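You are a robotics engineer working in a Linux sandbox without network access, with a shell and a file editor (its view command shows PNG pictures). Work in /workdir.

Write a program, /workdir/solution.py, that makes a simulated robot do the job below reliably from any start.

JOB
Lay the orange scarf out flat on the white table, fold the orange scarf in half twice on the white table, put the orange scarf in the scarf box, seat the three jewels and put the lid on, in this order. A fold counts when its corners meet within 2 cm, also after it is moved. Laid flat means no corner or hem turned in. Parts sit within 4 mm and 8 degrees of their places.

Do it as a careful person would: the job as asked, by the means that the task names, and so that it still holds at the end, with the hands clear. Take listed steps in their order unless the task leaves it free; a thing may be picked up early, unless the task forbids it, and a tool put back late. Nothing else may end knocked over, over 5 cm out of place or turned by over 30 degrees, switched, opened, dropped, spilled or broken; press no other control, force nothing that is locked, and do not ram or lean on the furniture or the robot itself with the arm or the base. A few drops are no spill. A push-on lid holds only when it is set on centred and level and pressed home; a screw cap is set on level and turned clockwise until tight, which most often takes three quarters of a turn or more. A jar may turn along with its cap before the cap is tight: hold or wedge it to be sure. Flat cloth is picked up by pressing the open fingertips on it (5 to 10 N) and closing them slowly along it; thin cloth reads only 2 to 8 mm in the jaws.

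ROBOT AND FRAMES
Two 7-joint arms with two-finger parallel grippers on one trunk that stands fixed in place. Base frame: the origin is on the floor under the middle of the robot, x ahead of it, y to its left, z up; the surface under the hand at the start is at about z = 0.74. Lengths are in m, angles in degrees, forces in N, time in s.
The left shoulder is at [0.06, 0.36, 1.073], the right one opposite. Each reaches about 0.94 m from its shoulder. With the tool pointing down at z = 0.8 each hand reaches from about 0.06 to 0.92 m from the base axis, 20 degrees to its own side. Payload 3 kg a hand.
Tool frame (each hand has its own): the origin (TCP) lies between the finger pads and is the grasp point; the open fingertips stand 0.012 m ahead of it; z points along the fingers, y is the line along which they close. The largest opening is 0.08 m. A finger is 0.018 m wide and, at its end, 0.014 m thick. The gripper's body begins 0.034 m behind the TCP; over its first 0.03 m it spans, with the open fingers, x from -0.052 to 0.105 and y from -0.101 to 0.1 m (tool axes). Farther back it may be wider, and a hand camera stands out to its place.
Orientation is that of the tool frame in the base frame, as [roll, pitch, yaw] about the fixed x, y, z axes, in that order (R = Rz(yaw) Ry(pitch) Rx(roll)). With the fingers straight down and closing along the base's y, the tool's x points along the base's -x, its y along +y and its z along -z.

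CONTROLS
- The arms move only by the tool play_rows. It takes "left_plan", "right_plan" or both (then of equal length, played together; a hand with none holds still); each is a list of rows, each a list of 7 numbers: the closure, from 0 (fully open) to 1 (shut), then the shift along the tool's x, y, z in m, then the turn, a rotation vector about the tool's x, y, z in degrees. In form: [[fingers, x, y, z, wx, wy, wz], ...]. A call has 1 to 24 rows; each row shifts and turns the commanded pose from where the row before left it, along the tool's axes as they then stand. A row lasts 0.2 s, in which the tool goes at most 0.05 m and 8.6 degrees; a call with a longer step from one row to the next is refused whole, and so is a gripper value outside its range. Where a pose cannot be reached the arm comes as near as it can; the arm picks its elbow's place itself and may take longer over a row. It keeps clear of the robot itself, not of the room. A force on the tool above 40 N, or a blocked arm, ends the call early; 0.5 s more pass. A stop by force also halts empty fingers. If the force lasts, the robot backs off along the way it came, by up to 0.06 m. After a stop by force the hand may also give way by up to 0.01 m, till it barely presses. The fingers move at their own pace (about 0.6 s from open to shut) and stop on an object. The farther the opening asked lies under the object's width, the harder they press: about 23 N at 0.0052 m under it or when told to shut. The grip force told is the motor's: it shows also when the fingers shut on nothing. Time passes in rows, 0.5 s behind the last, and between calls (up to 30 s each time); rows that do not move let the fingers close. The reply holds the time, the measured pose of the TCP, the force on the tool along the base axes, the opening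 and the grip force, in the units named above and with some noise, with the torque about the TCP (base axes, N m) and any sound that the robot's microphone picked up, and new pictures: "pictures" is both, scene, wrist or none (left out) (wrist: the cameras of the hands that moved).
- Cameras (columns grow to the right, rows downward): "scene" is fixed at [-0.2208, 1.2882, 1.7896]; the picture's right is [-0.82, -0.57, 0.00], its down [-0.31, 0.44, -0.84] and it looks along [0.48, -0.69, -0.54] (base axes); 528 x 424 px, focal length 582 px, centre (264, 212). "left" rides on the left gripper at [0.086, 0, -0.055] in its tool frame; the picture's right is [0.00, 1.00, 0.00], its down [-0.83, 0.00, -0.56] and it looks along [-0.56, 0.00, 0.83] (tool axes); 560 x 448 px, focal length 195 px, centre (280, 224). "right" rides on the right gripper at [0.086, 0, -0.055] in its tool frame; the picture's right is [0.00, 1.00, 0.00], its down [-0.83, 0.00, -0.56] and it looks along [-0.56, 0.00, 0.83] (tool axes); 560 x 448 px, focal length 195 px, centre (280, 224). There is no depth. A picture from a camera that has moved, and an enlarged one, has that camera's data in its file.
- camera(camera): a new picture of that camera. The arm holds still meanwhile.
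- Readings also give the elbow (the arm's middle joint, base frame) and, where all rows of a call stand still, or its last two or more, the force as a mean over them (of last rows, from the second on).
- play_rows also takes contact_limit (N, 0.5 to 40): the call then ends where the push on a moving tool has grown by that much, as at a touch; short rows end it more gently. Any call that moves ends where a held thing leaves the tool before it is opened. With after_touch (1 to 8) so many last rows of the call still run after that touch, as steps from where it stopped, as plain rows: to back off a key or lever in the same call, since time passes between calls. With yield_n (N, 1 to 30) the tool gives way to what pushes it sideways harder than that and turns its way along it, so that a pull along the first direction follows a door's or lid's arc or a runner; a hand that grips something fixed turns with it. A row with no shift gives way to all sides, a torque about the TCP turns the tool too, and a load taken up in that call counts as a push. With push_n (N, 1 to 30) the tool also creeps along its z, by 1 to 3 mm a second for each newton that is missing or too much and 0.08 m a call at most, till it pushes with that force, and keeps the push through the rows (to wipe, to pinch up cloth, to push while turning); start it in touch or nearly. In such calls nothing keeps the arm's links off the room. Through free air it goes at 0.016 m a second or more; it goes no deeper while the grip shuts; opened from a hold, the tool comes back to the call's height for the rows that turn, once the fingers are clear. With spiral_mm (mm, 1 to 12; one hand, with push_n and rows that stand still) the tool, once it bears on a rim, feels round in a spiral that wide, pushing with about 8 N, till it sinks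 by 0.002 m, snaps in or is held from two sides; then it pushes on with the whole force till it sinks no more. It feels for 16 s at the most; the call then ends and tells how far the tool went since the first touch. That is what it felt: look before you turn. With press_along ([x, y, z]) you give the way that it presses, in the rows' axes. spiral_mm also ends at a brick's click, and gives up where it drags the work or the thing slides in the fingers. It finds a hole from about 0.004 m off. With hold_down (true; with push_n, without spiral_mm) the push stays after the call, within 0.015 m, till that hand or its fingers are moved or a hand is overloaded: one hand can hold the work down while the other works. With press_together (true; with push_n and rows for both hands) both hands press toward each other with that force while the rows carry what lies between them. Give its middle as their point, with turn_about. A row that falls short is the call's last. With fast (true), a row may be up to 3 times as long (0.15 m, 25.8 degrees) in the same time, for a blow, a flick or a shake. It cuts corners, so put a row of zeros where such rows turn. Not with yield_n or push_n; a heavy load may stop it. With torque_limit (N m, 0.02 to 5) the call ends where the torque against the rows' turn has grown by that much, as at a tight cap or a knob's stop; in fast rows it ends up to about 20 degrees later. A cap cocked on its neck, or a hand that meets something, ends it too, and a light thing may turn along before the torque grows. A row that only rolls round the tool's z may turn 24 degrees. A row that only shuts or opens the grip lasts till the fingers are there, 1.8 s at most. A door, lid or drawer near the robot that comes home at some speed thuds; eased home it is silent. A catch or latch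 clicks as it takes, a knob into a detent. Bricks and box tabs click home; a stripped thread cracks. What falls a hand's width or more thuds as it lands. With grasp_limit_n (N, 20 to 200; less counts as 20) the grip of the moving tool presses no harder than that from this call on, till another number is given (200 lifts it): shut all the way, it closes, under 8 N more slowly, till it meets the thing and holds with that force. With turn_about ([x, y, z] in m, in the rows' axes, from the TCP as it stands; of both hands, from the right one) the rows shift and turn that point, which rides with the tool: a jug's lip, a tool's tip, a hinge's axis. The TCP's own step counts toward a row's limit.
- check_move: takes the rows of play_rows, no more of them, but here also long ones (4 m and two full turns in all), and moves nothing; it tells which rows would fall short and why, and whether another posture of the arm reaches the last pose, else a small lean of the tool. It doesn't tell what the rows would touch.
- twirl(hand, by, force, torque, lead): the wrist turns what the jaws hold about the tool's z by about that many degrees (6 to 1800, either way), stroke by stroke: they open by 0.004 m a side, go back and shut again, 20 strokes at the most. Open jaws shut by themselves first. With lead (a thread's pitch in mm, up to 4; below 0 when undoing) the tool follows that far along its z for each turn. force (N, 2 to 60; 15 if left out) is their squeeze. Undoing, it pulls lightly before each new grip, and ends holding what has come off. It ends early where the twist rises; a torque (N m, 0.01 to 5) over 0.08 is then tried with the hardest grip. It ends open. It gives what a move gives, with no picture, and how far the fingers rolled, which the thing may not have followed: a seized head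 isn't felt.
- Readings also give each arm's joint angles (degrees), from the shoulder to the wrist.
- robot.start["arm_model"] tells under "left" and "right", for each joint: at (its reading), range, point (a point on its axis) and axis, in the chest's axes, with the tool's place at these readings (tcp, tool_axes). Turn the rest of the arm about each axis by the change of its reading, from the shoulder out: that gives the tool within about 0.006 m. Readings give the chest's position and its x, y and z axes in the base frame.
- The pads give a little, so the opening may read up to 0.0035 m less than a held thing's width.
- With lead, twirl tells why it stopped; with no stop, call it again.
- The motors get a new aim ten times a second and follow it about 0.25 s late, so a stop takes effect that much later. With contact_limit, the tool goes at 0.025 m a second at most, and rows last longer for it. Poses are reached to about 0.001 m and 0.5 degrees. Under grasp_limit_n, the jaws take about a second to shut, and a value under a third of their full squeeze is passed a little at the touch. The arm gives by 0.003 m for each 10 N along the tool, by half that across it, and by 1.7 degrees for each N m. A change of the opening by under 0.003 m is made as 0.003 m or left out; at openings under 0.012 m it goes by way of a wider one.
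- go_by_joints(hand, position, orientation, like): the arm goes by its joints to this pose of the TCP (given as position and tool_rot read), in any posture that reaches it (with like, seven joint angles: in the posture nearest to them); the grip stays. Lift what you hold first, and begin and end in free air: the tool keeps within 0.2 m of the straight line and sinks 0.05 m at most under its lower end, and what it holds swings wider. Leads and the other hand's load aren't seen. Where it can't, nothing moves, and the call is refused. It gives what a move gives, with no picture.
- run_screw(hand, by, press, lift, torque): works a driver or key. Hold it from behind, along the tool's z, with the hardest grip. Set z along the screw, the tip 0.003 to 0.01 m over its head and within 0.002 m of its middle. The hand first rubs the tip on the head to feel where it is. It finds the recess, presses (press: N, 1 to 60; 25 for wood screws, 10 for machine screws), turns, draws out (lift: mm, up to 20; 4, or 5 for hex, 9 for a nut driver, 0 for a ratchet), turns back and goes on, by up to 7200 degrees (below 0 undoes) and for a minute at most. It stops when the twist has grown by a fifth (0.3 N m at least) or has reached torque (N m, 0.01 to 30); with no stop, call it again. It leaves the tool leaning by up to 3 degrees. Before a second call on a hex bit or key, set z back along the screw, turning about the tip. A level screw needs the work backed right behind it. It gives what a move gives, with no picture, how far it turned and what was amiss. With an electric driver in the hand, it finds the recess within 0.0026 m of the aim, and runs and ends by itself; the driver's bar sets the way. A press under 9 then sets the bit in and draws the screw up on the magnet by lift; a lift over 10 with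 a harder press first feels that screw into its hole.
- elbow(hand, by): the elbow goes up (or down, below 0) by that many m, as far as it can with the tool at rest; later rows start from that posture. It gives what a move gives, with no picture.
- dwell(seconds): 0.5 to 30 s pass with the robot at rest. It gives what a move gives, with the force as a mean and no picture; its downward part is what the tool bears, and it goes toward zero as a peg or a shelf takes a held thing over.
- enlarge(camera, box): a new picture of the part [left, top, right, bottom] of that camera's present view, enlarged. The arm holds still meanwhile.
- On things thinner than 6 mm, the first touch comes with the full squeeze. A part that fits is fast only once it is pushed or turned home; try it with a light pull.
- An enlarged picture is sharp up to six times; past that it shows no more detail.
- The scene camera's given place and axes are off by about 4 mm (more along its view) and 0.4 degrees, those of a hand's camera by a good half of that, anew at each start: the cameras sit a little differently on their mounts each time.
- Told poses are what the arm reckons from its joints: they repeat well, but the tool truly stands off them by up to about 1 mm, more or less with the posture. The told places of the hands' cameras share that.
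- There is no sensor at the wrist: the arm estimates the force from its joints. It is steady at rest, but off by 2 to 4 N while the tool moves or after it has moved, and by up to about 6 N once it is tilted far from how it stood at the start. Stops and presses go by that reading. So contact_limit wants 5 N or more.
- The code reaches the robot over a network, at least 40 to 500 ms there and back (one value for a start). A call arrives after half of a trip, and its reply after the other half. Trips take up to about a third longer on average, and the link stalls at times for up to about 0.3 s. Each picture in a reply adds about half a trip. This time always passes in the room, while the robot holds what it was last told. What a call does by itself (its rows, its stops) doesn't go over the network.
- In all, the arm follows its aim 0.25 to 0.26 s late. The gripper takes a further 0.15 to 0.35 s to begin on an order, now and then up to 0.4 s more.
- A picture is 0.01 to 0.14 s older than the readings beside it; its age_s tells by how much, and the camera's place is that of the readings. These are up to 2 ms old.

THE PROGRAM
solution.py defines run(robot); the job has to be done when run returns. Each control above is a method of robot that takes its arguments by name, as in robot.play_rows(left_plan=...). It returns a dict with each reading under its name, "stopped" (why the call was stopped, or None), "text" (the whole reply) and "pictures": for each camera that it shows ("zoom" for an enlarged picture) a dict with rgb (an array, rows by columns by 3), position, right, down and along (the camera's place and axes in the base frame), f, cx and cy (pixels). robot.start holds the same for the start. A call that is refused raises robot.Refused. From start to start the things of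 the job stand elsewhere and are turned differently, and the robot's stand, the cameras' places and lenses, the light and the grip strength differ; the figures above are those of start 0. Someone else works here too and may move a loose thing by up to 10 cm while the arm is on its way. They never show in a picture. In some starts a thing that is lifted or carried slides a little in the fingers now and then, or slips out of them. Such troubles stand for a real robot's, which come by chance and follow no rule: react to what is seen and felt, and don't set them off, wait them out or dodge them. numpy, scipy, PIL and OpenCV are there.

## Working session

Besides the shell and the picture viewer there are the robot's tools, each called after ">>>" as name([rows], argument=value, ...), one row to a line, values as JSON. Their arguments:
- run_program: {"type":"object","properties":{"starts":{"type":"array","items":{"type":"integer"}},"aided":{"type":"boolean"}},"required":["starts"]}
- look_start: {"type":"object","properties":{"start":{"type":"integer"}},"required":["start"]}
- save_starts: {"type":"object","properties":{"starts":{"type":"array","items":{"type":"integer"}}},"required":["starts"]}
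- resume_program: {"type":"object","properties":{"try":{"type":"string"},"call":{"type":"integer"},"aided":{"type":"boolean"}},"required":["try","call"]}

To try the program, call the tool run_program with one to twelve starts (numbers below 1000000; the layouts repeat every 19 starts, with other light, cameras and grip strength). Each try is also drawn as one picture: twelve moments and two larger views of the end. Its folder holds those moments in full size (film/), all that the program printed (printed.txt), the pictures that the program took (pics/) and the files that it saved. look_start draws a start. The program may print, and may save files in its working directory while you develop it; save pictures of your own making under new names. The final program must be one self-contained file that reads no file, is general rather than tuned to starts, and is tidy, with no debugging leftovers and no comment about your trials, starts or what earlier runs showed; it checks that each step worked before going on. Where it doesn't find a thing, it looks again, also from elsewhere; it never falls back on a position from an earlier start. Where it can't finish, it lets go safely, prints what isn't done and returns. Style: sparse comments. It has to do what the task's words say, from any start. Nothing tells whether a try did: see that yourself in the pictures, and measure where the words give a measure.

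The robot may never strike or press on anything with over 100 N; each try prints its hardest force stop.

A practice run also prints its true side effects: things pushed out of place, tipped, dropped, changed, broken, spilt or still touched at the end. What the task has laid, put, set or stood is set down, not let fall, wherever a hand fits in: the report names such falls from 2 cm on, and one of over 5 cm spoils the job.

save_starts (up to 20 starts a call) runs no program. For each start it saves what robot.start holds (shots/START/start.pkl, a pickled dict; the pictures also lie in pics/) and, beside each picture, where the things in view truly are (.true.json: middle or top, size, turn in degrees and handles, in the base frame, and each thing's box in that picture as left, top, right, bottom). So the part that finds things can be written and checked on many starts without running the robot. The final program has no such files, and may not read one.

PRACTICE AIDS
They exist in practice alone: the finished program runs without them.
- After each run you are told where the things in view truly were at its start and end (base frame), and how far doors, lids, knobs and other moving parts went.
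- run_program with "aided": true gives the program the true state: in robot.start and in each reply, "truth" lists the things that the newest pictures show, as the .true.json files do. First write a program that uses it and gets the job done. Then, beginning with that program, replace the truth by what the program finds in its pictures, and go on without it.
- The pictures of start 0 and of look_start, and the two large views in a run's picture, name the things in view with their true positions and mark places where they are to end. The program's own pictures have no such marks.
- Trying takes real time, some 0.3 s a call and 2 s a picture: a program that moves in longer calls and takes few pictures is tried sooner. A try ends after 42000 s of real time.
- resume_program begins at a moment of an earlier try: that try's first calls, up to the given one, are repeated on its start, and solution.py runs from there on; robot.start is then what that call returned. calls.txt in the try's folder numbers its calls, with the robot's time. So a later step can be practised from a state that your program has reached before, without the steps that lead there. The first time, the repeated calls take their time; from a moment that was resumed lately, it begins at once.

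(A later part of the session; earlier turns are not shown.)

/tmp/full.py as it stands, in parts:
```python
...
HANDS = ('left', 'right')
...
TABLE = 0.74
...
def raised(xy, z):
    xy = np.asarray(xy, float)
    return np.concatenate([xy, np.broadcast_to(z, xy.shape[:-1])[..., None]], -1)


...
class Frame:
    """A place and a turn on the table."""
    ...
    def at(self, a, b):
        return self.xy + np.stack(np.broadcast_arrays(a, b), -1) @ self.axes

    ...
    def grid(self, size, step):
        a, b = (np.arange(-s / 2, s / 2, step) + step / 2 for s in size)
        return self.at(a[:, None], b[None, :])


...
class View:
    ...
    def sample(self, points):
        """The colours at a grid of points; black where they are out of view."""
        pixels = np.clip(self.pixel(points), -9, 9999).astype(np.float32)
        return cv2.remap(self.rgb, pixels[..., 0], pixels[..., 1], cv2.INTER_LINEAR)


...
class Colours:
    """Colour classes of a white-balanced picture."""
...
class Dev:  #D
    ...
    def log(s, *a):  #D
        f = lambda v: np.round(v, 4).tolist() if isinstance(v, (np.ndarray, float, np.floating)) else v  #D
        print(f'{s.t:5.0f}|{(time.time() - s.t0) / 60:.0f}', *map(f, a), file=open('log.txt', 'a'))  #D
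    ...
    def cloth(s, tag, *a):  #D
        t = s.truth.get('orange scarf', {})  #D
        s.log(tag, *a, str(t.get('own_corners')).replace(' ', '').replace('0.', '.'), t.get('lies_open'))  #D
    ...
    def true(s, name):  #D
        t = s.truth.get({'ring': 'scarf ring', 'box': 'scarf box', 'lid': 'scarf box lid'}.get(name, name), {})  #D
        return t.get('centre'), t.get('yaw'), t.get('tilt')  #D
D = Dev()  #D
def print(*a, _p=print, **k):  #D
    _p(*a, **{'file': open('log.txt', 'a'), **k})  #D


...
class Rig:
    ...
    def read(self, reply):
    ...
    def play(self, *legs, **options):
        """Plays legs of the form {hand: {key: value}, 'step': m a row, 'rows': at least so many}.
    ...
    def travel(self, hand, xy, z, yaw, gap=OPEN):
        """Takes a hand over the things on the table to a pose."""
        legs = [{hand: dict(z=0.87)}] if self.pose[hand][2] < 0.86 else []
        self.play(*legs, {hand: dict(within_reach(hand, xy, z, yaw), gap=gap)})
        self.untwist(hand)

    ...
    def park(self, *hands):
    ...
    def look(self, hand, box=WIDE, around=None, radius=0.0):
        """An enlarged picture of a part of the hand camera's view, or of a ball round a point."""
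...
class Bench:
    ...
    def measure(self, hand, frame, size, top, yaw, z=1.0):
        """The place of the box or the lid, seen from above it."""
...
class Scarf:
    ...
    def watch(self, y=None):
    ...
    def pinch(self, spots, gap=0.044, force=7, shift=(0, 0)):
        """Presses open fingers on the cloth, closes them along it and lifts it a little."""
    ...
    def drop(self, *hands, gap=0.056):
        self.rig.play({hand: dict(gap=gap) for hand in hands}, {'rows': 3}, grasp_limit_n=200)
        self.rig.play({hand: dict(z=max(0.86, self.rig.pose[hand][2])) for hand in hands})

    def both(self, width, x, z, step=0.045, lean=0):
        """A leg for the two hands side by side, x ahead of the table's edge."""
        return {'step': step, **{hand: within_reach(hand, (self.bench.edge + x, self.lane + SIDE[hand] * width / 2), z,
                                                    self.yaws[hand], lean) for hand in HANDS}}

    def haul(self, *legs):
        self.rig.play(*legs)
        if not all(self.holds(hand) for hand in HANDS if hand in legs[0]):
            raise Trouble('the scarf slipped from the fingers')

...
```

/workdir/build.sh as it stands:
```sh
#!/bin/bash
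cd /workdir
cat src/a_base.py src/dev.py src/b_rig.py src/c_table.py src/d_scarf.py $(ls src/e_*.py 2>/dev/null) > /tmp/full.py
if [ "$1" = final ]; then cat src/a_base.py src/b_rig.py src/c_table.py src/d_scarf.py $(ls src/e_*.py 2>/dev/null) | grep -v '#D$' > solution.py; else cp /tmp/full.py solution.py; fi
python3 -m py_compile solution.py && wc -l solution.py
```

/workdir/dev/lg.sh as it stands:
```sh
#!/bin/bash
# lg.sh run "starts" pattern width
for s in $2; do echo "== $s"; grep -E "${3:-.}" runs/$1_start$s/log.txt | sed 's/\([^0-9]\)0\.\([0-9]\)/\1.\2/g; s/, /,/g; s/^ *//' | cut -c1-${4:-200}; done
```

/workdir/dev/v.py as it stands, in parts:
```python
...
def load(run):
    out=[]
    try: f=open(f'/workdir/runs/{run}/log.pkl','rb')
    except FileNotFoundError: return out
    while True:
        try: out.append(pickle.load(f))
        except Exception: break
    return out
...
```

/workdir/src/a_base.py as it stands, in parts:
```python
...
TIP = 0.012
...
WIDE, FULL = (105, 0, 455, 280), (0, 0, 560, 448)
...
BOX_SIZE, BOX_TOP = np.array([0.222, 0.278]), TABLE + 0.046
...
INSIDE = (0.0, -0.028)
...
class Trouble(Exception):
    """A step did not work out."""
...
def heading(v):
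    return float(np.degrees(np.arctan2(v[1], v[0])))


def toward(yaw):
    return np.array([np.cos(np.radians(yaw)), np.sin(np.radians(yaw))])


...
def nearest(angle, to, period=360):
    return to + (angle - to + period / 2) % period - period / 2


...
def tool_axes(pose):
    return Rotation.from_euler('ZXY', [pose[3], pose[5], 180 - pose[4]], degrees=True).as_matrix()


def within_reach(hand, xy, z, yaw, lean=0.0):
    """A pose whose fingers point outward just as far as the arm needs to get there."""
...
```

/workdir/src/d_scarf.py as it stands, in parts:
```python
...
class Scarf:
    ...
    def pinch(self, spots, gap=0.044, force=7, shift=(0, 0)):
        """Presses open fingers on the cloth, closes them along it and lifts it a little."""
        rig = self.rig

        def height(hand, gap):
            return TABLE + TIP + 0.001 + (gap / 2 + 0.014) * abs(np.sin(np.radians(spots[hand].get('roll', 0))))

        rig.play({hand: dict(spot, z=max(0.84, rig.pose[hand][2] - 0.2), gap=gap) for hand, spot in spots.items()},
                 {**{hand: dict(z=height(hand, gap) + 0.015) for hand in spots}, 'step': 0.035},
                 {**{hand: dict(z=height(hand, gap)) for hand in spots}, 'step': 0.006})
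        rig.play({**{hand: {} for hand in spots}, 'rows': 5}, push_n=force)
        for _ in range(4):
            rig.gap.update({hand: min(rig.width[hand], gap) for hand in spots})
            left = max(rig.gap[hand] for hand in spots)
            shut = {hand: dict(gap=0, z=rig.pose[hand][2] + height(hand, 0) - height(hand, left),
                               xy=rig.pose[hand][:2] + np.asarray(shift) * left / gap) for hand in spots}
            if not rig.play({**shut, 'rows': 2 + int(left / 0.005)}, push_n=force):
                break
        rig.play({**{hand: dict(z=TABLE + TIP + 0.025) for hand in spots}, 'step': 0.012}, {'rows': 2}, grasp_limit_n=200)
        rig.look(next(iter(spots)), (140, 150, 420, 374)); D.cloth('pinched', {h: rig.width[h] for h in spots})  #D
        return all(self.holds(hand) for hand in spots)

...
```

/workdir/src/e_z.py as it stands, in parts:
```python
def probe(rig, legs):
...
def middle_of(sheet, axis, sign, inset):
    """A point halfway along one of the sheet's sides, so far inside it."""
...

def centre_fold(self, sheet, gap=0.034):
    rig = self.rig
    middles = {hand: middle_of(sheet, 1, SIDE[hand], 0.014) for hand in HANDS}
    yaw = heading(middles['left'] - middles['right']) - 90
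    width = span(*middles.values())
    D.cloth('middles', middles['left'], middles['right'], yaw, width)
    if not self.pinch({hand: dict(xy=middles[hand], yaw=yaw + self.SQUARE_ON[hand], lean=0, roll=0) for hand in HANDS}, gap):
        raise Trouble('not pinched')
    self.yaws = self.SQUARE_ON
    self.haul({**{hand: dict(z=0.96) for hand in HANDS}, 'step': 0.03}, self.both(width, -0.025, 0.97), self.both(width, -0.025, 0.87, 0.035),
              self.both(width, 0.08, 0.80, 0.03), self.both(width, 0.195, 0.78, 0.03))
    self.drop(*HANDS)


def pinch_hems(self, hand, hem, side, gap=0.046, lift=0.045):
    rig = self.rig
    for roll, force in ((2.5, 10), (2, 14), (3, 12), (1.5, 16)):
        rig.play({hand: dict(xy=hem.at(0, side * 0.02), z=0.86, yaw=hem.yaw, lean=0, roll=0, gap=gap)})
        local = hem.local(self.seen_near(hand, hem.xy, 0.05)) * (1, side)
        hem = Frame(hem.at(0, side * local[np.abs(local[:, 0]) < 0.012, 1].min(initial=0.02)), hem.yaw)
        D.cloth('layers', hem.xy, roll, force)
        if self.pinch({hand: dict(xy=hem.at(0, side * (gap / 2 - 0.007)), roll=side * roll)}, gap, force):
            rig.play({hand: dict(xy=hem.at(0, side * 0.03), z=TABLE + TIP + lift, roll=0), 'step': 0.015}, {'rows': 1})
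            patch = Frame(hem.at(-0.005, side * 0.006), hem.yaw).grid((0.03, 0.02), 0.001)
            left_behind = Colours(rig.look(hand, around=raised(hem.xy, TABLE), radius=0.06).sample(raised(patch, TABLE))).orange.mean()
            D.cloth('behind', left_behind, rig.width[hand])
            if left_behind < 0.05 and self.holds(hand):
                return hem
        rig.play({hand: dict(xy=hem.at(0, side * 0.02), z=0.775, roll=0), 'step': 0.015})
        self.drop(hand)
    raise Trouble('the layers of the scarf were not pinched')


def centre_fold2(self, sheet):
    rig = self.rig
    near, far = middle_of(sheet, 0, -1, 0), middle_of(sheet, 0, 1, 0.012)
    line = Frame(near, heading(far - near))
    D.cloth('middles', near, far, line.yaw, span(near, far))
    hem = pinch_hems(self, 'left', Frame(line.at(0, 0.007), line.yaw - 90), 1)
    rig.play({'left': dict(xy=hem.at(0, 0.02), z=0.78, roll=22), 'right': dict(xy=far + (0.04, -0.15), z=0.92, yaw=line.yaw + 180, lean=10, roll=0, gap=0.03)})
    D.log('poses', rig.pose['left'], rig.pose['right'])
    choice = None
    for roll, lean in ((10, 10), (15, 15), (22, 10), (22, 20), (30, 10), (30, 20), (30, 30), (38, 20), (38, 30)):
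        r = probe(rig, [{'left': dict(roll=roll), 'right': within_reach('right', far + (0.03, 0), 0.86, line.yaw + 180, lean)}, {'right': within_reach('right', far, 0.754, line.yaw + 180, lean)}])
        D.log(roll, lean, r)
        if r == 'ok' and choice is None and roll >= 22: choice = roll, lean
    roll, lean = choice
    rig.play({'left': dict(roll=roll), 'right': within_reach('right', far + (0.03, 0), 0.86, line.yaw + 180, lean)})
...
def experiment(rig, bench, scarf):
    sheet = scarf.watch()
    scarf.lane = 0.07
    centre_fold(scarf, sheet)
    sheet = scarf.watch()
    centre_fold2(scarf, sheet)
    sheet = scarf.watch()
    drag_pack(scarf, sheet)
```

View /workdir/pics/a.png

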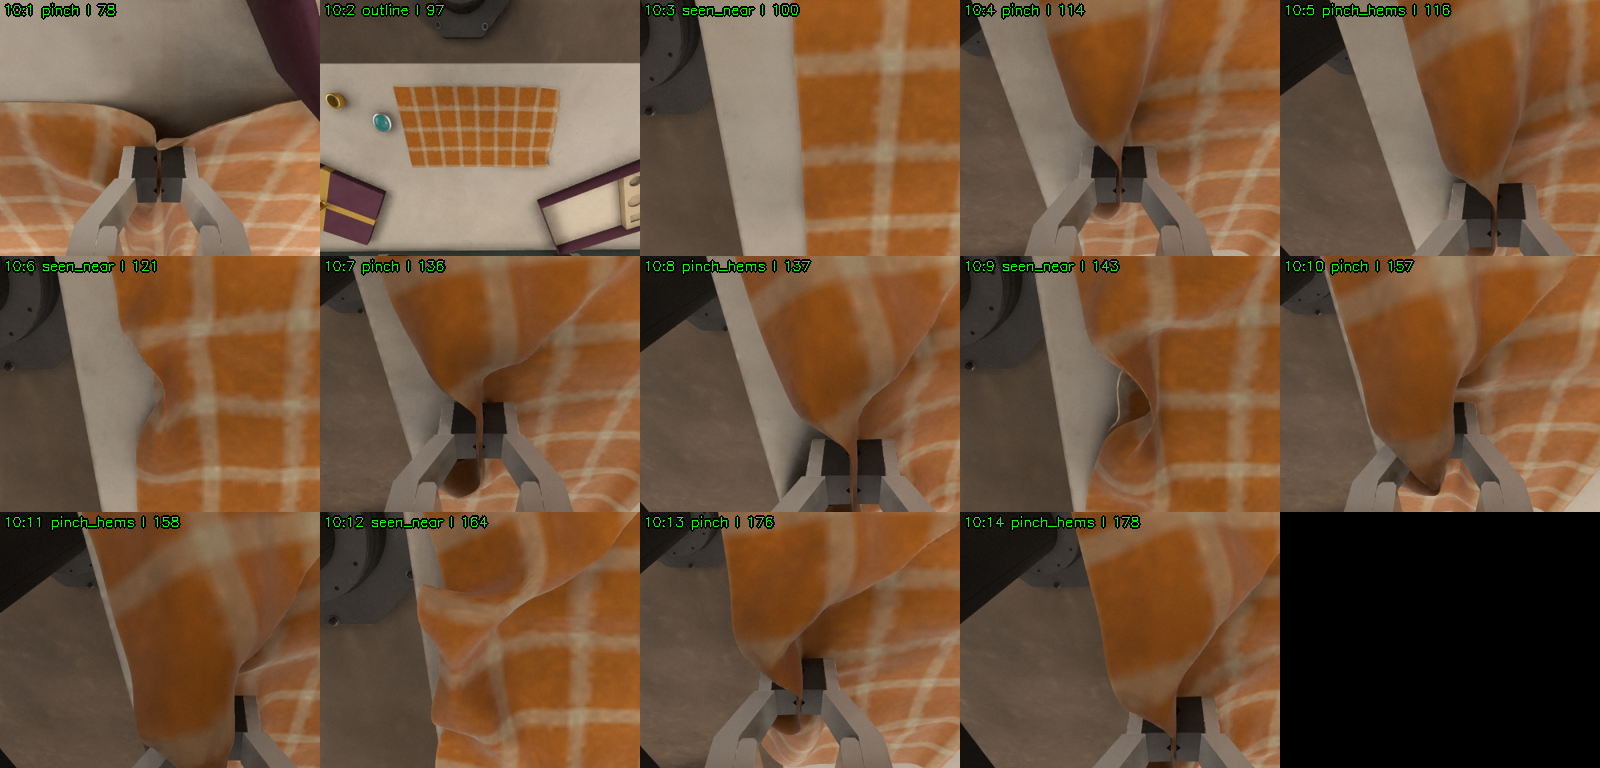

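```bash
cd /workdir && grep -n enlarge runs/028_start10/calls.txt | head -4; python3 - <<'EOF'
s=open('/workdir/src/e_z.py').read()
s=s.replace("def pinch_hems(self, hand, hem, side, gap=0.046, lift=0.045):","def pinch_hems(self, hand, hem, side, gap=0.046, lift=0.045, check=True):")
s=s.replace("""            rig.play({hand: dict(xy=hem.at(0, side * 0.03), z=TABLE""","""            if not check: return hem
            rig.play({hand: dict(xy=hem.at(0, side * 0.03), z=TABLE""")
s=s.replace("""line.yaw - 90), 1)
""","""line.yaw - 90), 1, check=False)
    rig.play({'left': dict(xy=hem.at(0, 0.02), z=0.79, roll=10), 'right': dict(xy=line.at(-0.03, -0.19), z=0.88, yaw=30, lean=0, roll=0, gap=0.03)})
    patch = Frame(hem.at(0, 0.004), hem.yaw).grid((0.03, 0.016), 0.001)
    D.cloth('behind', Colours(rig.look('right', around=raised(hem.xy, TABLE), radius=0.07).sample(raised(patch, TABLE))).orange.mean())
""")
s=s.replace("""    sheet = scarf.watch()
    scarf.lane = 0.07
    centre_fold(scarf, sheet)
""","""    scarf.lane = 0.07
""")
open('/workdir/src/e_z.py','w').write(s)
EOF
./build.sh
```

```text
2:2 3.8 s enlarge
7:7 16.6 s enlarge
9:9 17.7 s enlarge
11:11 21.2 s enlarge
1489 solution.py
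```

```bash
cd /workdir && sed -n 30,48p runs/028_start10/calls.txt
```

```text
30 56.1 s play_rows
31 57.9 s play_rows
32 62.7 s go_by_joints
33 62.9 s enlarge
34 68.0 s play_rows
35 69.7 s play_rows
36 77.0 s play_rows
37 78.5 s play_rows
38 78.6 s enlarge
39 84.9 s play_rows
40 86.0 s play_rows
41 88.3 s play_rows
42 89.3 s play_rows
43 93.3 s play_rows
44 97.0 s play_rows
45 97.2 s enlarge
46 100.3 s play_rows
47 100.4 s enlarge
48 102.6 s play_rows
```

>>> resume_program(try="028_start10", call=45, aided=true)

```text
start 10: the program ran to its end; ended at 141 s after 29 calls; force stops 0; side effects: gift scarf is still touched; picture: runs/029_start10/film.png
truly, at the start (base frame, m): orange scarf middle [0.601, -0.034, 0.759], its own corners [[0.602, 0.106, 0.741], [0.679, 0.024, 0.741], [0.535, -0.069, 0.743], [0.608, 0.03, 0.794]], 21% lying open; white table top [0.635, 0.04, 0.74], turned 0.0 degrees; scarf box inside top [0.737, 0.391, 0.744], turned 117.0 degrees; scarf box middle [0.725, 0.416, 0.763], turned 27.0 degrees; scarf box lid middle [0.684, -0.374, 0.761], turned -30.0 degrees; scarf ring middle [0.432, -0.225, 0.752], turned 99.0 degrees; round brooch middle [0.475, -0.143, 0.749], turned 83.0 degrees; square brooch middle [0.445, -0.373, 0.749], turned -102.0 degrees
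truly, at the end (base frame, m): orange scarf middle [0.49, 0.075, 0.744], its own corners [[0.415, 0.242, 0.742], [0.41, -0.097, 0.741], [0.403, -0.097, 0.741], [0.402, 0.228, 0.742]], 48% lying open; white table top [0.635, 0.04, 0.74], turned 0.0 degrees; scarf box inside top [0.737, 0.391, 0.744], turned 117.0 degrees; scarf box middle [0.725, 0.416, 0.763], turned 27.0 degrees; scarf box lid middle [0.684, -0.374, 0.761], turned -30.0 degrees; scarf ring middle [0.432, -0.225, 0.752], turned 99.0 degrees; round brooch middle [0.475, -0.143, 0.749], turned 83.0 degrees; square brooch middle [0.445, -0.373, 0.749], turned -102.0 degrees; leaflet middle [1.007, 0.04, 0.923], turned -90.0 degrees
```

```bash
cd /workdir && dev/lg.sh 029 10 . 240; python3 dev/v.py 029_10; python3 dev/v.py cols=5 w=320 029_10:1..30
```

```text
== 10
98|5 watch [.1787,.36] .0624 -.3592 [.0145,.0029,.0058,.0052] [0,1,1,1] [[.417,.244,.742],[.412,-.102,.741],[.407,-.106,.742],[.415,.242,.742]] .5
98|5 middles [.4074,.0723] [.5715,.0727] .1522 .164 [[.417,.244,.742],[.412,-.102,.741],[.407,-.106,.742],[.415,.242,.742]] .5
102|5 layers [.4079,.0793] 2.5 10 [[.417,.244,.742],[.412,-.102,.741],[.407,-.106,.742],[.415,.242,.742]] .5
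115|7 pinched {'left': .0022} [[.413,.24,.741],[.407,-.096,.741],[.401,-.101,.742],[.403,.234,.742]] .48
118|8 behind .1062 [[.413,.241,.742],[.407,-.096,.741],[.398,-.095,.741],[.398,.226,.741]] .47
124|8 poses [.4287,.0791,.7806,-89.9398,-.1076,21.7] [.6116,-.0792,.9212,180.1656,9.9001,-.197]
124|8 10 10 ok
124|8 15 15 ok
124|8 22 10 ok
124|8 22 20 ok
124|8 30 10 ok
124|8 30 20 ok
124|8 30 30 ok
124|8 38 20 ok
124|8 38 30 ok
126|8 crease [.56,.0727] [[.413,.241,.742],[.407,-.096,.741],[.398,-.096,.741],[.398,.227,.741]] .47
141|12 pinched {'right': .0} [[.415,.242,.742],[.41,-.097,.741],[.403,-.097,.741],[.402,.228,.742]] .48
141|12 TROUBLE crease not pinched ['run','experiment','centre_fold2'] {'left': [.428,.079,.781,-89.859,.108,22.3],'right': [.561,.073,.773,180.018,10.2,.098]} {'left': .0022,'right': .0}
029_10 0:outline@98 1:seen_near@102 2:pinch@115 3:centre_fold2@118 4:seen_near@126 5:pinch@141
```

View /workdir/pics/a.png

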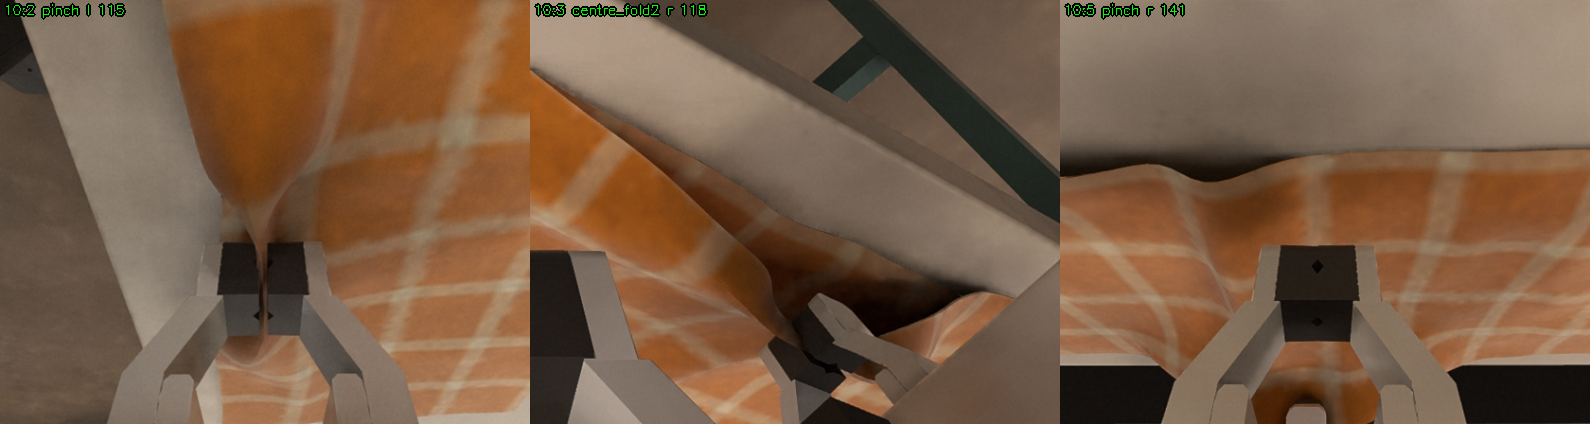

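```bash
cd /workdir && python3 dev/v.py cols=3 w=530 029_10:2,3,5; sed -n 46,80p runs/029_start10/calls.txt | tr '\n' ';'
```

```text
46 98.3 s play_rows;47 98.4 s enlarge;48 101.5 s play_rows;49 101.7 s enlarge;50 103.8 s play_rows;51 105.5 s play_rows;52 113.6 s play_rows;53 115.1 s play_rows;54 115.2 s enlarge;55 118.2 s play_rows;56 118.3 s enlarge;57 123.6 s play_rows;58 123.8 s check_move;59 123.9 s check_move;60 124.1 s check_move;61 124.2 s check_move;62 124.4 s check_move;63 124.5 s check_move;64 124.7 s check_move;65 124.8 s check_move;66 125.0 s check_move;67 126.5 s play_rows;68 126.7 s enlarge;69 127.9 s play_rows;70 131.0 s play_rows;71 132.6 s play_rows;72 139.7 s play_rows;73 141.2 s play_rows;74 141.3 s enlarge;
```

View /workdir/pics/a.png

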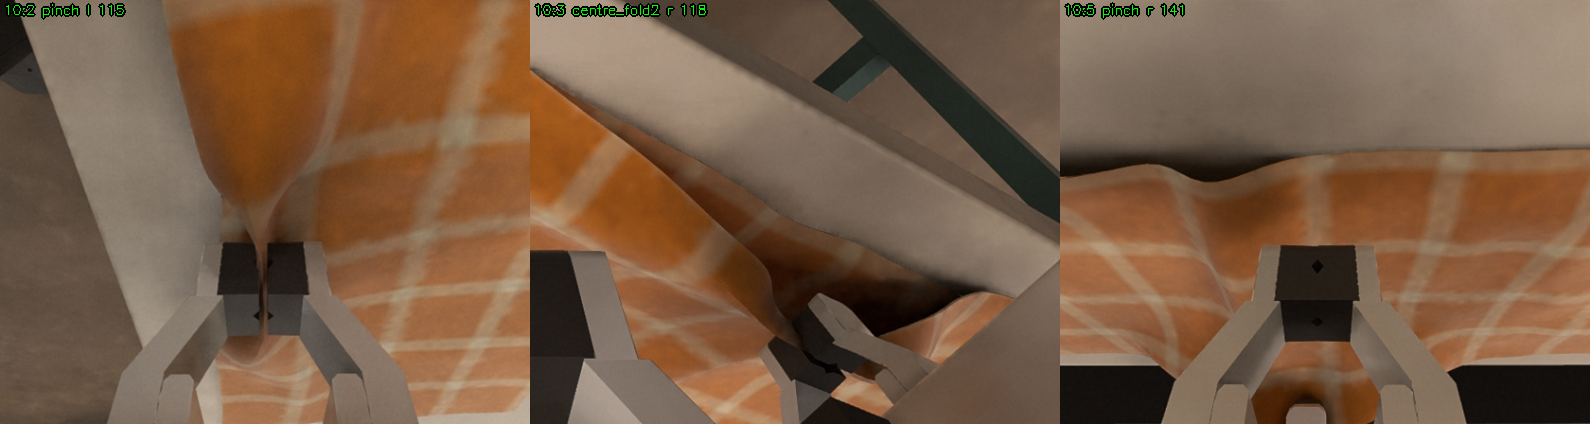

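```bash
cd /workdir && python3 - <<'EOF'
s=open('/workdir/src/e_z.py').read()
head=s[:s.index('def pinch_hems')]
head=head.replace("def centre_fold(self, sheet, gap=0.034):","def centre_fold(self, sheet, gap=0.04):").replace("self.both(width, 0.08, 0.80, 0.03), self.both(width, 0.195, 0.78, 0.03))","self.both(width, 0.07, 0.80, 0.03), self.both(width, 0.128, 0.78, 0.02))")
s=head+'''def tip_at(xy, z, yaw, lean=0, roll=0):
    pose = np.array([*xy, z, yaw, lean, roll])
    tcp = pose[:3] - TIP * tool_axes(pose)[:, 2]
    return dict(xy=tcp[:2], z=tcp[2], yaw=yaw, lean=lean, roll=roll)


def edge_fold(self, sheet):
    rig, bench = self.rig, self.bench
    far = middle_of(sheet, 0, 1, 0.02)
    y = middle_of(sheet, 0, -1, 0)[1]
    rig.park('left')
    rig.travel('right', (bench.edge + 0.03, y), 0.9, 90, 0.07)
    view = rig.look('right', FULL); D.cloth('above', far, y)
    for lane in (-0.14, -0.05, 0.07):
        for roll in (70, 60, 50):
            D.log(lane, roll, probe(rig, [{'right': tip_at((bench.edge - 0.02, lane), 0.84, 90, 0, -roll)}, {'right': tip_at((bench.edge - 0.04, lane), 0.765, 90, 0, -roll)}, {'right': tip_at((bench.edge - 0.004, lane), 0.7425, 90, 0, -roll)}]))
    y -= 0.007
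    for roll in (60, 50, 42):
        legs = [{'right': tip_at((bench.edge - 0.02, y), 0.84, 90, 0, -roll)}, {'right': tip_at((bench.edge - 0.03, y), 0.76, 90, 0, -roll), 'step': 0.025}, {'right': tip_at((bench.edge - 0.004, y), 0.7425, 90, 0, -roll), 'step': 0.01}]
        if probe(rig, legs) == 'ok': break
    D.log('roll', roll)
    rig.play(*legs, {'rows': 1})
    rig.look('right', (140, 150, 420, 374)); D.cloth('at edge', rig.pose['right'], rig.joints['right'])
    rig.play({'right': dict(gap=0), 'rows': 5}, {'rows': 3})
    rig.look('right', (140, 150, 420, 374)); D.cloth('gripped', rig.width['right'])
    rig.play({'left': dict(xy=far + (0.03, 0.1), z=0.92, yaw=-180, lean=8, roll=0, gap=0.05)})
    spot = within_reach('left', far, 0.754, -180, 6)
    for gap in (0.05, 0.06):
        if self.pinch({'left': spot}, gap): break
        self.drop('left')
    else: raise Trouble('crease not pinched')
    width = far[0] - (bench.edge - 0.004) - 0.003
    x0 = bench.edge + 0.06

    def pair(x, y, z, step=0.025, roll=32):
        return {'right': tip_at((x, y + 0.012), z - 0.008, 90, 0, -roll), 'left': within_reach('left', (x + width, y), z, -180, 10), 'step': step}
    y = far[1]
    legs = [pair(bench.edge + 0.005, y - 0.005, 0.84, roll=45), pair(x0, y - 0.04, 0.96), pair(x0, y - 0.11, 0.96), pair(x0, y - 0.06, 0.9), pair(x0, y + 0.02, 0.82), pair(x0, y + 0.07, 0.778, 0.02)]
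    D.log('path', probe(rig, legs))
    self.haul(*legs[:3])
    rig.look('right', FULL); rig.look('left', FULL); D.cloth('hanging')
    self.haul(*legs[3:])
    rig.look('right', FULL); rig.look('left', FULL); D.cloth('laid')
    rig.play({'left': dict(gap=0.045), 'right': dict(gap=0.03)}, {'rows': 3}, grasp_limit_n=200)
    rig.play({'right': dict(z=0.88, x=x0 - 0.06), 'left': dict(z=0.88)})


def drag_pack(self, sheet):
    rig, box = self.rig, self.bench.box
    inside = Frame(box.at(*INSIDE), box.yaw)
    out = sheet.frame.yaw + 45
    yaw = out - 180
    for inset, gap in ((0.026, 0.06), (0.035, 0.05)):
        if self.pinch({'left': dict(xy=sheet.corner[self.FAR_LEFT] - inset * toward(out), yaw=yaw, lean=0, roll=0)}, gap): break
        self.drop('left')
    else: raise Trouble('corner not pinched')
    ways = box.yaw + np.array([45, 135, 225, 315])
    wish = heading(inside.xy - rig.pose['left'][:2])
    way = nearest(min(ways, key=lambda a: abs(nearest(a, wish) - wish)), out)
    end = yaw + way - out
    at = lambda ahead, z, step=0.02, yaw=end: {'left': within_reach('left', inside.xy + ahead * toward(way), z, yaw), 'step': step}
    D.log('way', way, out, wish, end)
    self.haul({'left': dict(z=0.81), 'step': 0.015}, at(-0.17, 0.83))
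    rig.look('left', FULL); D.cloth('before')
    self.haul(at(-0.04, 0.83))
    rig.look('left', FULL); D.cloth('over')
    self.haul(at(0.05, 0.82), at(0.09, 0.785, 0.012))
    rig.look('left', FULL); D.cloth('in')
    self.drop('left', gap=0.04)
    self.bench.measure('left', box, BOX_SIZE, BOX_TOP, nearest(box.yaw, 0, 90))
    D.cloth('packed')


def experiment(rig, bench, scarf):
    bench.edge = 0.371
    sheet = scarf.watch()
    scarf.lane = 0.07
    centre_fold(scarf, sheet)
    sheet = scarf.watch()
    edge_fold(scarf, sheet)
    sheet = scarf.watch()
    drag_pack(scarf, sheet)
'''
open('/workdir/src/e_z.py','w').write(s)
EOF
./build.sh; python3 - <<'EOF'
import numpy as np
exec(open('/workdir/src/a_base.py').read())
print(tool_axes(np.array([0,0,0,90,0,-60])).round(2)[:,2], tool_axes(np.array([0,0,0,-90,0,22])).round(2)[:,2], tool_axes(np.array([0,0,0,-180,10,0])).round(2)[:,2])
EOF
```

```text
1479 solution.py
[ 0.87  0.   -0.5 ] [ 0.37 -0.   -0.93] [-0.17 -0.   -0.98]
```

>>> resume_program(try="009_start10", call=29, aided=true)

```text
start 10: the program ran to its end; ended at 189 s after 68 calls; force stops 0; side effects: none; picture: runs/030_start10/film.png
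truly, at the start (base frame, m): orange scarf middle [0.601, -0.034, 0.759], its own corners [[0.602, 0.106, 0.741], [0.679, 0.024, 0.741], [0.535, -0.069, 0.743], [0.608, 0.03, 0.794]], 21% lying open; white table top [0.635, 0.04, 0.74], turned 0.0 degrees; scarf box inside top [0.737, 0.391, 0.744], turned 117.0 degrees; scarf box middle [0.725, 0.416, 0.763], turned 27.0 degrees; scarf box lid middle [0.684, -0.374, 0.761], turned -30.0 degrees; scarf ring middle [0.432, -0.225, 0.752], turned 99.0 degrees; round brooch middle [0.475, -0.143, 0.749], turned 83.0 degrees; square brooch middle [0.445, -0.373, 0.749], turned -102.0 degrees
truly, at the end (base frame, m): orange scarf middle [0.742, 0.403, 0.756], its own corners [[0.777, 0.293, 0.746], [0.752, 0.282, 0.745], [0.668, 0.29, 0.751], [0.647, 0.341, 0.745]], 27% lying open; white table top [0.635, 0.04, 0.74], turned 0.0 degrees; scarf box inside top [0.737, 0.391, 0.744], turned 117.0 degrees; scarf box middle [0.725, 0.416, 0.763], turned 27.0 degrees; scarf box lid middle [0.684, -0.374, 0.761], turned -30.0 degrees; scarf ring middle [0.432, -0.225, 0.752], turned 99.0 degrees; round brooch middle [0.475, -0.143, 0.749], turned 83.0 degrees; square brooch middle [0.445, -0.373, 0.749], turned -102.0 degrees
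```

```bash
cd /workdir && dev/lg.sh 030 10 . 220; python3 dev/v.py 030_10; python3 dev/v.py cols=5 w=320 030_10:1..30
```

```text
== 10
53|0    TEXT ['taken']
62|0 untwist left [113.7,62.1,-108.7] [42.9,-2.5,-4.8]
62|0 watch [.3531,.3566] .1199 -6.6799 [.0159,.0024,.0205,.0038] [1,1,0,1] [[.799,.2,.741],[.761,-.137,.746],[.415,-.098,.741],[.463,.243,.741]] .96
62|0 middles [.6274,.2182] [.591,-.0998] -6.5253 .32 [[.799,.2,.741],[.761,-.137,.746],[.415,-.098,.741],[.463,.243,.741]] .96
73|1    TEXT ['stopped in row 9 (left hand): the held thing left the tool; the commanded pose is now the measured one']
76|2 pinched {'left': .0018,'right': .0019} [[.781,.208,.741],[.743,-.134,.746],[.434,-.096,.741],[.496,.247,.741]] .85
94|4 watch [.1496,.3628] .0517 .9981 [.0092,.0001,.0054,.0038] [1,1,1,1] [[.36,.234,.717],[.358,-.112,.727],[.351,-.107,.727],[.363,.241,.742]] .47
102|4 above [.4987,.0705] .0673 [[.36,.234,.717],[.358,-.112,.727],[.351,-.107,.727],[.363,.241,.742]] .47
102|4 -.14 70 ok
102|4 -.14 60 ok
102|4 -.14 50 ok
102|4 -.05 70 ok
102|4 -.05 60 ok
102|4 -.05 50 ok
102|4 .07 70 ok
102|4 .07 60 ok
102|4 .07 50 ok
102|4 roll 60
107|4 at edge [.357,.0604,.7482,90.3,.0,-60.1] [68.8,36.5,-.8,129.5,-103.6,55.3,74.4] [[.36,.234,.717],[.358,-.112,.727],[.351,-.107,.727],[.363,.241,.742]] .47
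110|5 gripped .0018 [[.359,.233,.717],[.358,-.109,.72],[.35,-.1,.717],[.357,.236,.739]] .46
132|9 pinched {'left': .0034} [[.359,.232,.734],[.36,-.106,.732],[.353,-.1,.734],[.373,.235,.743]] .45
132|9 path ok
136|11 hanging [[.513,-.045,.741],[.497,-.073,.741],[.398,-.026,.816],[.413,-.009,.803]] .11
141|12 laid [[.517,-.03,.741],[.497,-.058,.741],[.412,.026,.741],[.401,.05,.741]] .28
154|13 watch [.1993,.2391] .0366 -4.8208 [.0054,.06,.0333,.0452] [1,0,0,0] [[.517,-.03,.741],[.497,-.058,.741],[.411,.028,.741],[.401,.049,.741]] .28
173|16 pinched {'left': .0034} [[.522,-.025,.741],[.504,-.051,.741],[.413,.031,.741],[.404,.055,.741]] .26
173|16 way 71.9212 40.1792 54.9479 -108.0788
176|18 before [[.667,.091,.741],[.663,.065,.741],[.566,.132,.742],[.557,.155,.741]] .2
178|19 over [[.72,.212,.742],[.725,.181,.741],[.637,.198,.741],[.63,.235,.741]] .19
181|20 in [[.777,.293,.746],[.753,.281,.745],[.668,.289,.755],[.647,.341,.745]] .25
189|21 packed [[.777,.293,.746],[.752,.282,.745],[.668,.29,.751],[.647,.341,.745]] .27
030_10 0:outline@62 1:pinch@76 2:outline@94 3:edge_fold@102 4:edge_fold@107 5:edge_fold@110 6:pinch@132 7:edge_fold@136 8:edge_fold@136 9:edge_fold@141 10:edge_fold@141 11:outline@154 12:pinch@173 13:drag_pack@176 14:drag_pack@178 15:drag_pack@181 16:measure@189
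```

View /workdir/pics/a.png

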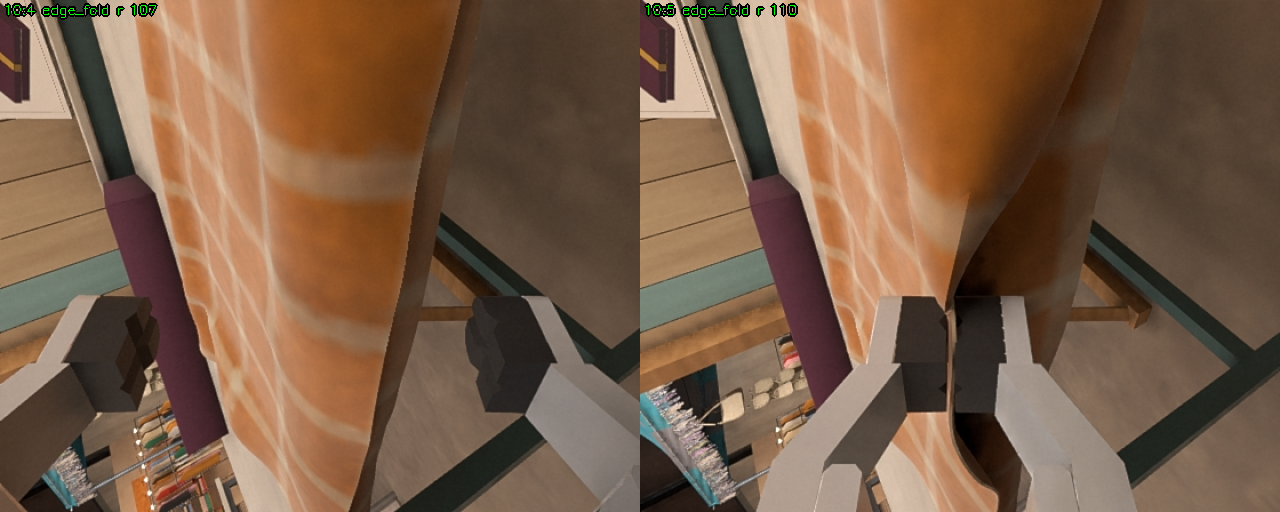

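```bash
cd /workdir && python3 dev/v.py cols=2 w=640 030_10:4,5; python3 - <<'EOF'
import json,glob
for f in glob.glob('/workdir/shots/10/pics/*scene.true.json'):
    for t in json.load(open(f))['things']:
        if 'table' in t['name'] or 'scarf' == t['name'][-5:]: print(t)
EOF
```

```text
{'name': 'orange scarf', 'centre': [0.601, -0.034, 0.759], 'corners': [[0.611, 0.116, 0.742], [0.504, -0.097, 0.741], [0.58, -0.164, 0.774], [0.673, 0.044, 0.745]], 'top_z': 0.806, 'own_corners': [[0.602, 0.106, 0.741], [0.679, 0.024, 0.741], [0.535, -0.069, 0.743], [0.608, 0.03, 0.794]], 'lies_open': 0.21, 'box': [280, 157, 364, 242]}
{'name': 'white table', 'top': [0.635, 0.04, 0.74], 'size': [0.51, 1.28], 'yaw': 0.0}
```

View /workdir/pics/a.png

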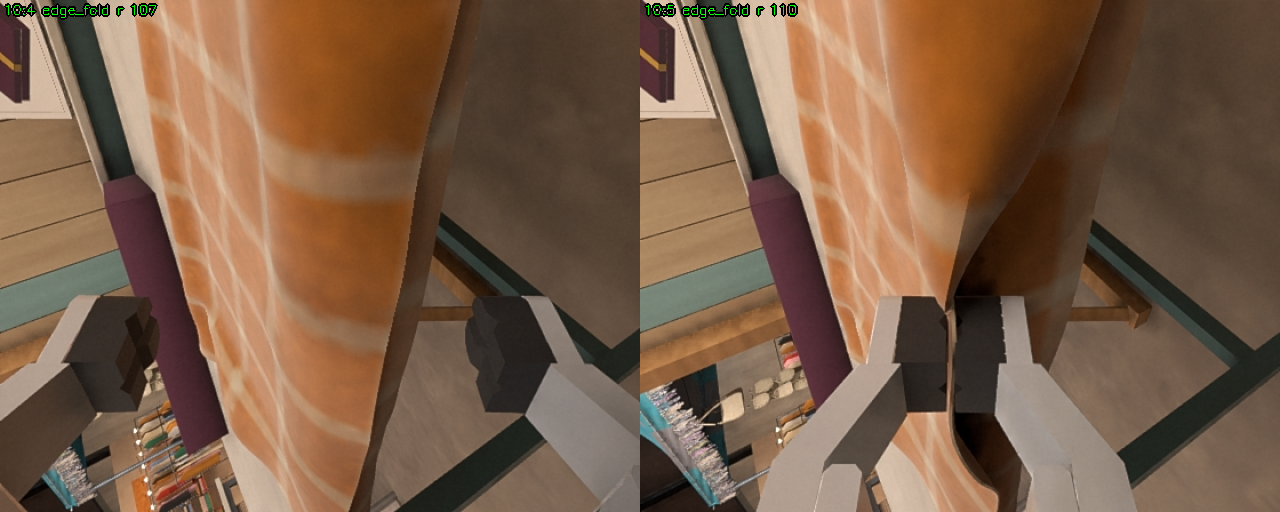

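```bash
cd /workdir && python3 - <<'EOF'
s=open('/workdir/src/d_scarf.py').read()
s=s.replace("{**shut, 'rows': 2 + int(left / 0.005)}","{**shut, 'rows': max(1, int(left / 0.004))}")
open('/workdir/src/d_scarf.py','w').write(s)
s=open('/workdir/src/e_z.py').read()
s=s.replace("def centre_fold(self, sheet, gap=0.04):","def centre_fold(self, sheet, gap=0.033):").replace("for hand in HANDS}, gap):\n        raise Trouble('not pinched')","for hand in HANDS}, gap, 10):\n        raise Trouble('not pinched')").replace("0.128, 0.78, 0.02","0.137, 0.78, 0.02")
a=s.index("    for lane in (-0.14"); b=s.index("    rig.play({'left': dict(xy=far + (0.03, 0.1)")
s=s[:a]+'''    for lane in (-0.14, -0.05, 0.07):
        for roll in (90, 80):
            D.log(lane, roll, probe(rig, [{'right': tip_at((bench.edge - 0.04, lane), 0.84, 90, 0, -roll)}, {'right': tip_at((bench.edge - 0.04, lane), 0.72, 90, 0, -roll)}, {'right': tip_at((bench.edge - 0.004, lane), 0.72, 90, 0, -roll)}]))
    y -= 0.007
    for roll in (80, 70, 60):
        if probe(rig, [{'right': tip_at((bench.edge - 0.04, y), 0.84, 90, 0, -roll)}, {'right': tip_at((bench.edge - 0.04, y), 0.72, 90, 0, -roll)}]) == 'ok': break
    D.log('roll', roll)
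    n = toward(roll)

    def lower_tip(x, z, gap, step, y=y):
        return {'right': dict(tip_at((bench.edge + x + gap / 2 * n[0], y), TABLE + z + gap / 2 * n[1], 90, 0, -roll), gap=gap), 'step': step}
    rig.play(lower_tip(-0.04, 0.08, 0.004, 0.045, y - 0.22), lower_tip(-0.02, -0.008, 0.004, 0.03, y - 0.22))
    rig.look('right', FULL)
    D.log('touch', rig.play(lower_tip(0.02, -0.008, 0.004, 0.003, y - 0.22), contact_limit=5), rig.pose['right'][:3] + TIP * rig.axes['right'][:, 2], D.last['right_contact_force'])
    rig.play(lower_tip(-0.045, -0.008, 0.004, 0.03, y - 0.22), grasp_limit_n=200)
    rig.play(lower_tip(-0.045, -0.045, 0.065, 0.045), {'rows': 2}, lower_tip(-0.003, -0.045, 0.065, 0.015))
    rig.look('right', (140, 150, 420, 374)); D.cloth('at edge', rig.pose['right'], rig.joints['right'])
    rig.play(lower_tip(-0.003, -0.025, 0.045, 0.005), lower_tip(-0.009, -0.003, 0.022, 0.005), lower_tip(-0.003, 0.0, 0.014, 0.003), {'rows': 2})
    rig.look('right', (140, 150, 420, 374)); D.cloth('raised', rig.pose['right'])
    rig.play(lower_tip(-0.003, 0.002, 0.0, 0.005), {'rows': 3})
    rig.look('right', (140, 150, 420, 374)); D.cloth('gripped', rig.width['right'])
    rig.play({'right': tip_at((bench.edge + 0.002, y), 0.77, 90, 0, -60), 'step': 0.01})
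    rig.look('right', (140, 150, 420, 374)); D.cloth('lifted', rig.width['right'])
'''+s[b:]
open('/workdir/src/e_z.py','w').write(s)
EOF
./build.sh
```

```text
1490 solution.py
```

>>> resume_program(try="009_start10", call=29, aided=true)

```text
start 10: the program ran to its end; ended at 201 s after 75 calls; force stops 0; side effects: none; picture: runs/031_start10/film.png
truly, at the start (base frame, m): orange scarf middle [0.601, -0.034, 0.759], its own corners [[0.602, 0.106, 0.741], [0.679, 0.024, 0.741], [0.535, -0.069, 0.743], [0.608, 0.03, 0.794]], 21% lying open; white table top [0.635, 0.04, 0.74], turned 0.0 degrees; scarf box inside top [0.737, 0.391, 0.744], turned 117.0 degrees; scarf box middle [0.725, 0.416, 0.763], turned 27.0 degrees; scarf box lid middle [0.684, -0.374, 0.761], turned -30.0 degrees; scarf ring middle [0.432, -0.225, 0.752], turned 99.0 degrees; round brooch middle [0.475, -0.143, 0.749], turned 83.0 degrees; square brooch middle [0.445, -0.373, 0.749], turned -102.0 degrees
truly, at the end (base frame, m): orange scarf middle [0.734, 0.384, 0.751], its own corners [[0.694, 0.293, 0.745], [0.691, 0.263, 0.745], [0.695, 0.25, 0.745], [0.683, 0.304, 0.745]], 27% lying open; white table top [0.635, 0.04, 0.74], turned 0.0 degrees; scarf box inside top [0.737, 0.391, 0.744], turned 117.0 degrees; scarf box middle [0.725, 0.416, 0.763], turned 27.0 degrees; scarf box lid middle [0.684, -0.374, 0.761], turned -30.0 degrees; scarf ring middle [0.432, -0.225, 0.752], turned 99.0 degrees; round brooch middle [0.475, -0.143, 0.749], turned 83.0 degrees; square brooch middle [0.445, -0.373, 0.749], turned -102.0 degrees
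```

```bash
cd /workdir && dev/lg.sh 031 10 . 220; python3 dev/v.py 031_10; python3 dev/v.py cols=5 w=320 031_10:1..30
```

```text
== 10
53|0    TEXT ['taken']
62|0 untwist left [113.4,62.0,-108.6] [44.3,-2.2,-6.0]
62|0 watch [.3525,.3579] .12 -6.0725 [.0161,.0056,.0197,.0044] [1,1,0,1] [[.799,.2,.741],[.761,-.137,.746],[.415,-.098,.741],[.463,.243,.741]] .96
62|0 middles [.6271,.2191] [.5914,-.0995] -6.4071 .3206 [[.799,.2,.741],[.761,-.137,.746],[.415,-.098,.741],[.463,.243,.741]] .96
82|6 pinched {'left': .0016,'right': .0019} [[.781,.208,.741],[.745,-.132,.746],[.43,-.101,.741],[.478,.246,.741]] .88
99|10 watch [.1602,.3601] .0554 .3845 [.0103,.0001,.0058,.0016] [1,1,1,1] [[.361,.24,.733],[.361,-.106,.737],[.355,-.106,.738],[.359,.239,.741]] .5
107|11 above [.5106,.0736] .0712 [[.361,.24,.733],[.361,-.106,.737],[.355,-.106,.738],[.359,.239,.741]] .5
107|11 -.14 90 right hand would fall short: row 2,3 (row 2: the arm would meet the robot's body; short by .066 m and .0 degrees; no clear post
107|11 -.14 80 right hand would fall short: row 2,3 (row 2: the arm would meet the robot's body; short by .038 m and .0 degrees; no clear post
107|11 -.05 90 right hand would fall short: row 2,3 (row 2: the arm would meet the robot's body; short by .067 m and .0 degrees; no clear post
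107|11 -.05 80 right hand would fall short: row 2,3 (row 2: the arm would meet the robot's body; short by .038 m and .0 degrees; no clear post
107|11 .07 90 right hand would fall short: row 2,3 (row 2: the arm would meet the robot's body; short by .067 m and .0 degrees; no clear post
107|11 .07 80 right hand would fall short: row 2,3 (row 2: the arm would meet the robot's body; short by .038 m and .0 degrees; no clear post
107|11 roll 60
115|11 touch stopped in row 7 (right hand): the force on the tool changed by as much as was asked; the commanded pose now lies on the row's line,as far along as the tool got [.3668,-.1546,.7349] [.2,-2.0,.9]
118|11 at edge [.3739,.0643,.7286,90.3464,-.4,-59.9994] [57.2,40.9,8.8,126.2,-108.4,60.2,73.2] [[.361,.24,.733],[.361,-.106,.737],[.355,-.106,.738],[.359,.239,.741]] .5
122|12 raised [.3614,.0643,.7524,89.3846,.5964,-59.7987] [[.36,.24,.733],[.361,-.106,.737],[.355,-.106,.738],[.359,.239,.741]] .5
124|13 gripped .0019 [[.361,.239,.733],[.361,-.106,.737],[.355,-.107,.738],[.359,.239,.741]] .5
125|14 lifted .0019 [[.357,.235,.734],[.359,-.101,.733],[.351,-.102,.738],[.357,.235,.74]] .49
142|21 pinched {'left': .0018} [[.366,.229,.741],[.369,-.097,.74],[.364,-.097,.741],[.368,.228,.743]] .46
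142|21 path ok
145|22 hanging [[.413,-.006,.812],[.404,-.041,.802],[.398,-.039,.812],[.415,.005,.814]] .11
149|23 laid [[.408,.052,.741],[.402,.035,.741],[.394,.024,.741],[.424,.082,.741]] .25
166|24 untwist left [121.1,45.9,-107.9] [34.1,-6.8,-.4]
166|24 watch [.1853,.197] .0335 -8.9726 [.0053,.0135,.01,.0078] [1,1,1,1] [[.408,.053,.741],[.402,.035,.741],[.394,.024,.741],[.424,.082,.741]] .27
185|29 pinched {'left': .003} [[.414,.06,.741],[.408,.042,.741],[.403,.026,.741],[.432,.087,.741]] .24
185|29 way 71.9212 36.0274 55.541 -108.0788
188|30 before [[.58,.115,.741],[.579,.096,.741],[.581,.073,.741],[.589,.146,.741]] .2
190|30 over [[.65,.192,.741],[.651,.171,.741],[.662,.147,.741],[.653,.22,.741]] .21
193|31 in [[.694,.293,.745],[.691,.263,.745],[.695,.249,.745],[.683,.304,.745]] .26
201|33 packed [[.694,.293,.745],[.691,.263,.745],[.695,.25,.745],[.683,.304,.745]] .27
031_10 0:outline@62 1:pinch@82 2:outline@99 3:edge_fold@107 4:edge_fold@112 5:edge_fold@118 6:edge_fold@122 7:edge_fold@124 8:edge_fold@125 9:pinch@142 10:edge_fold@145 11:edge_fold@145 12:edge_fold@149 13:edge_fold@149 14:outline@166 15:pinch@185 16:drag_pack@188 17:drag_pack@190 18:drag_pack@193 19:measure@201
```

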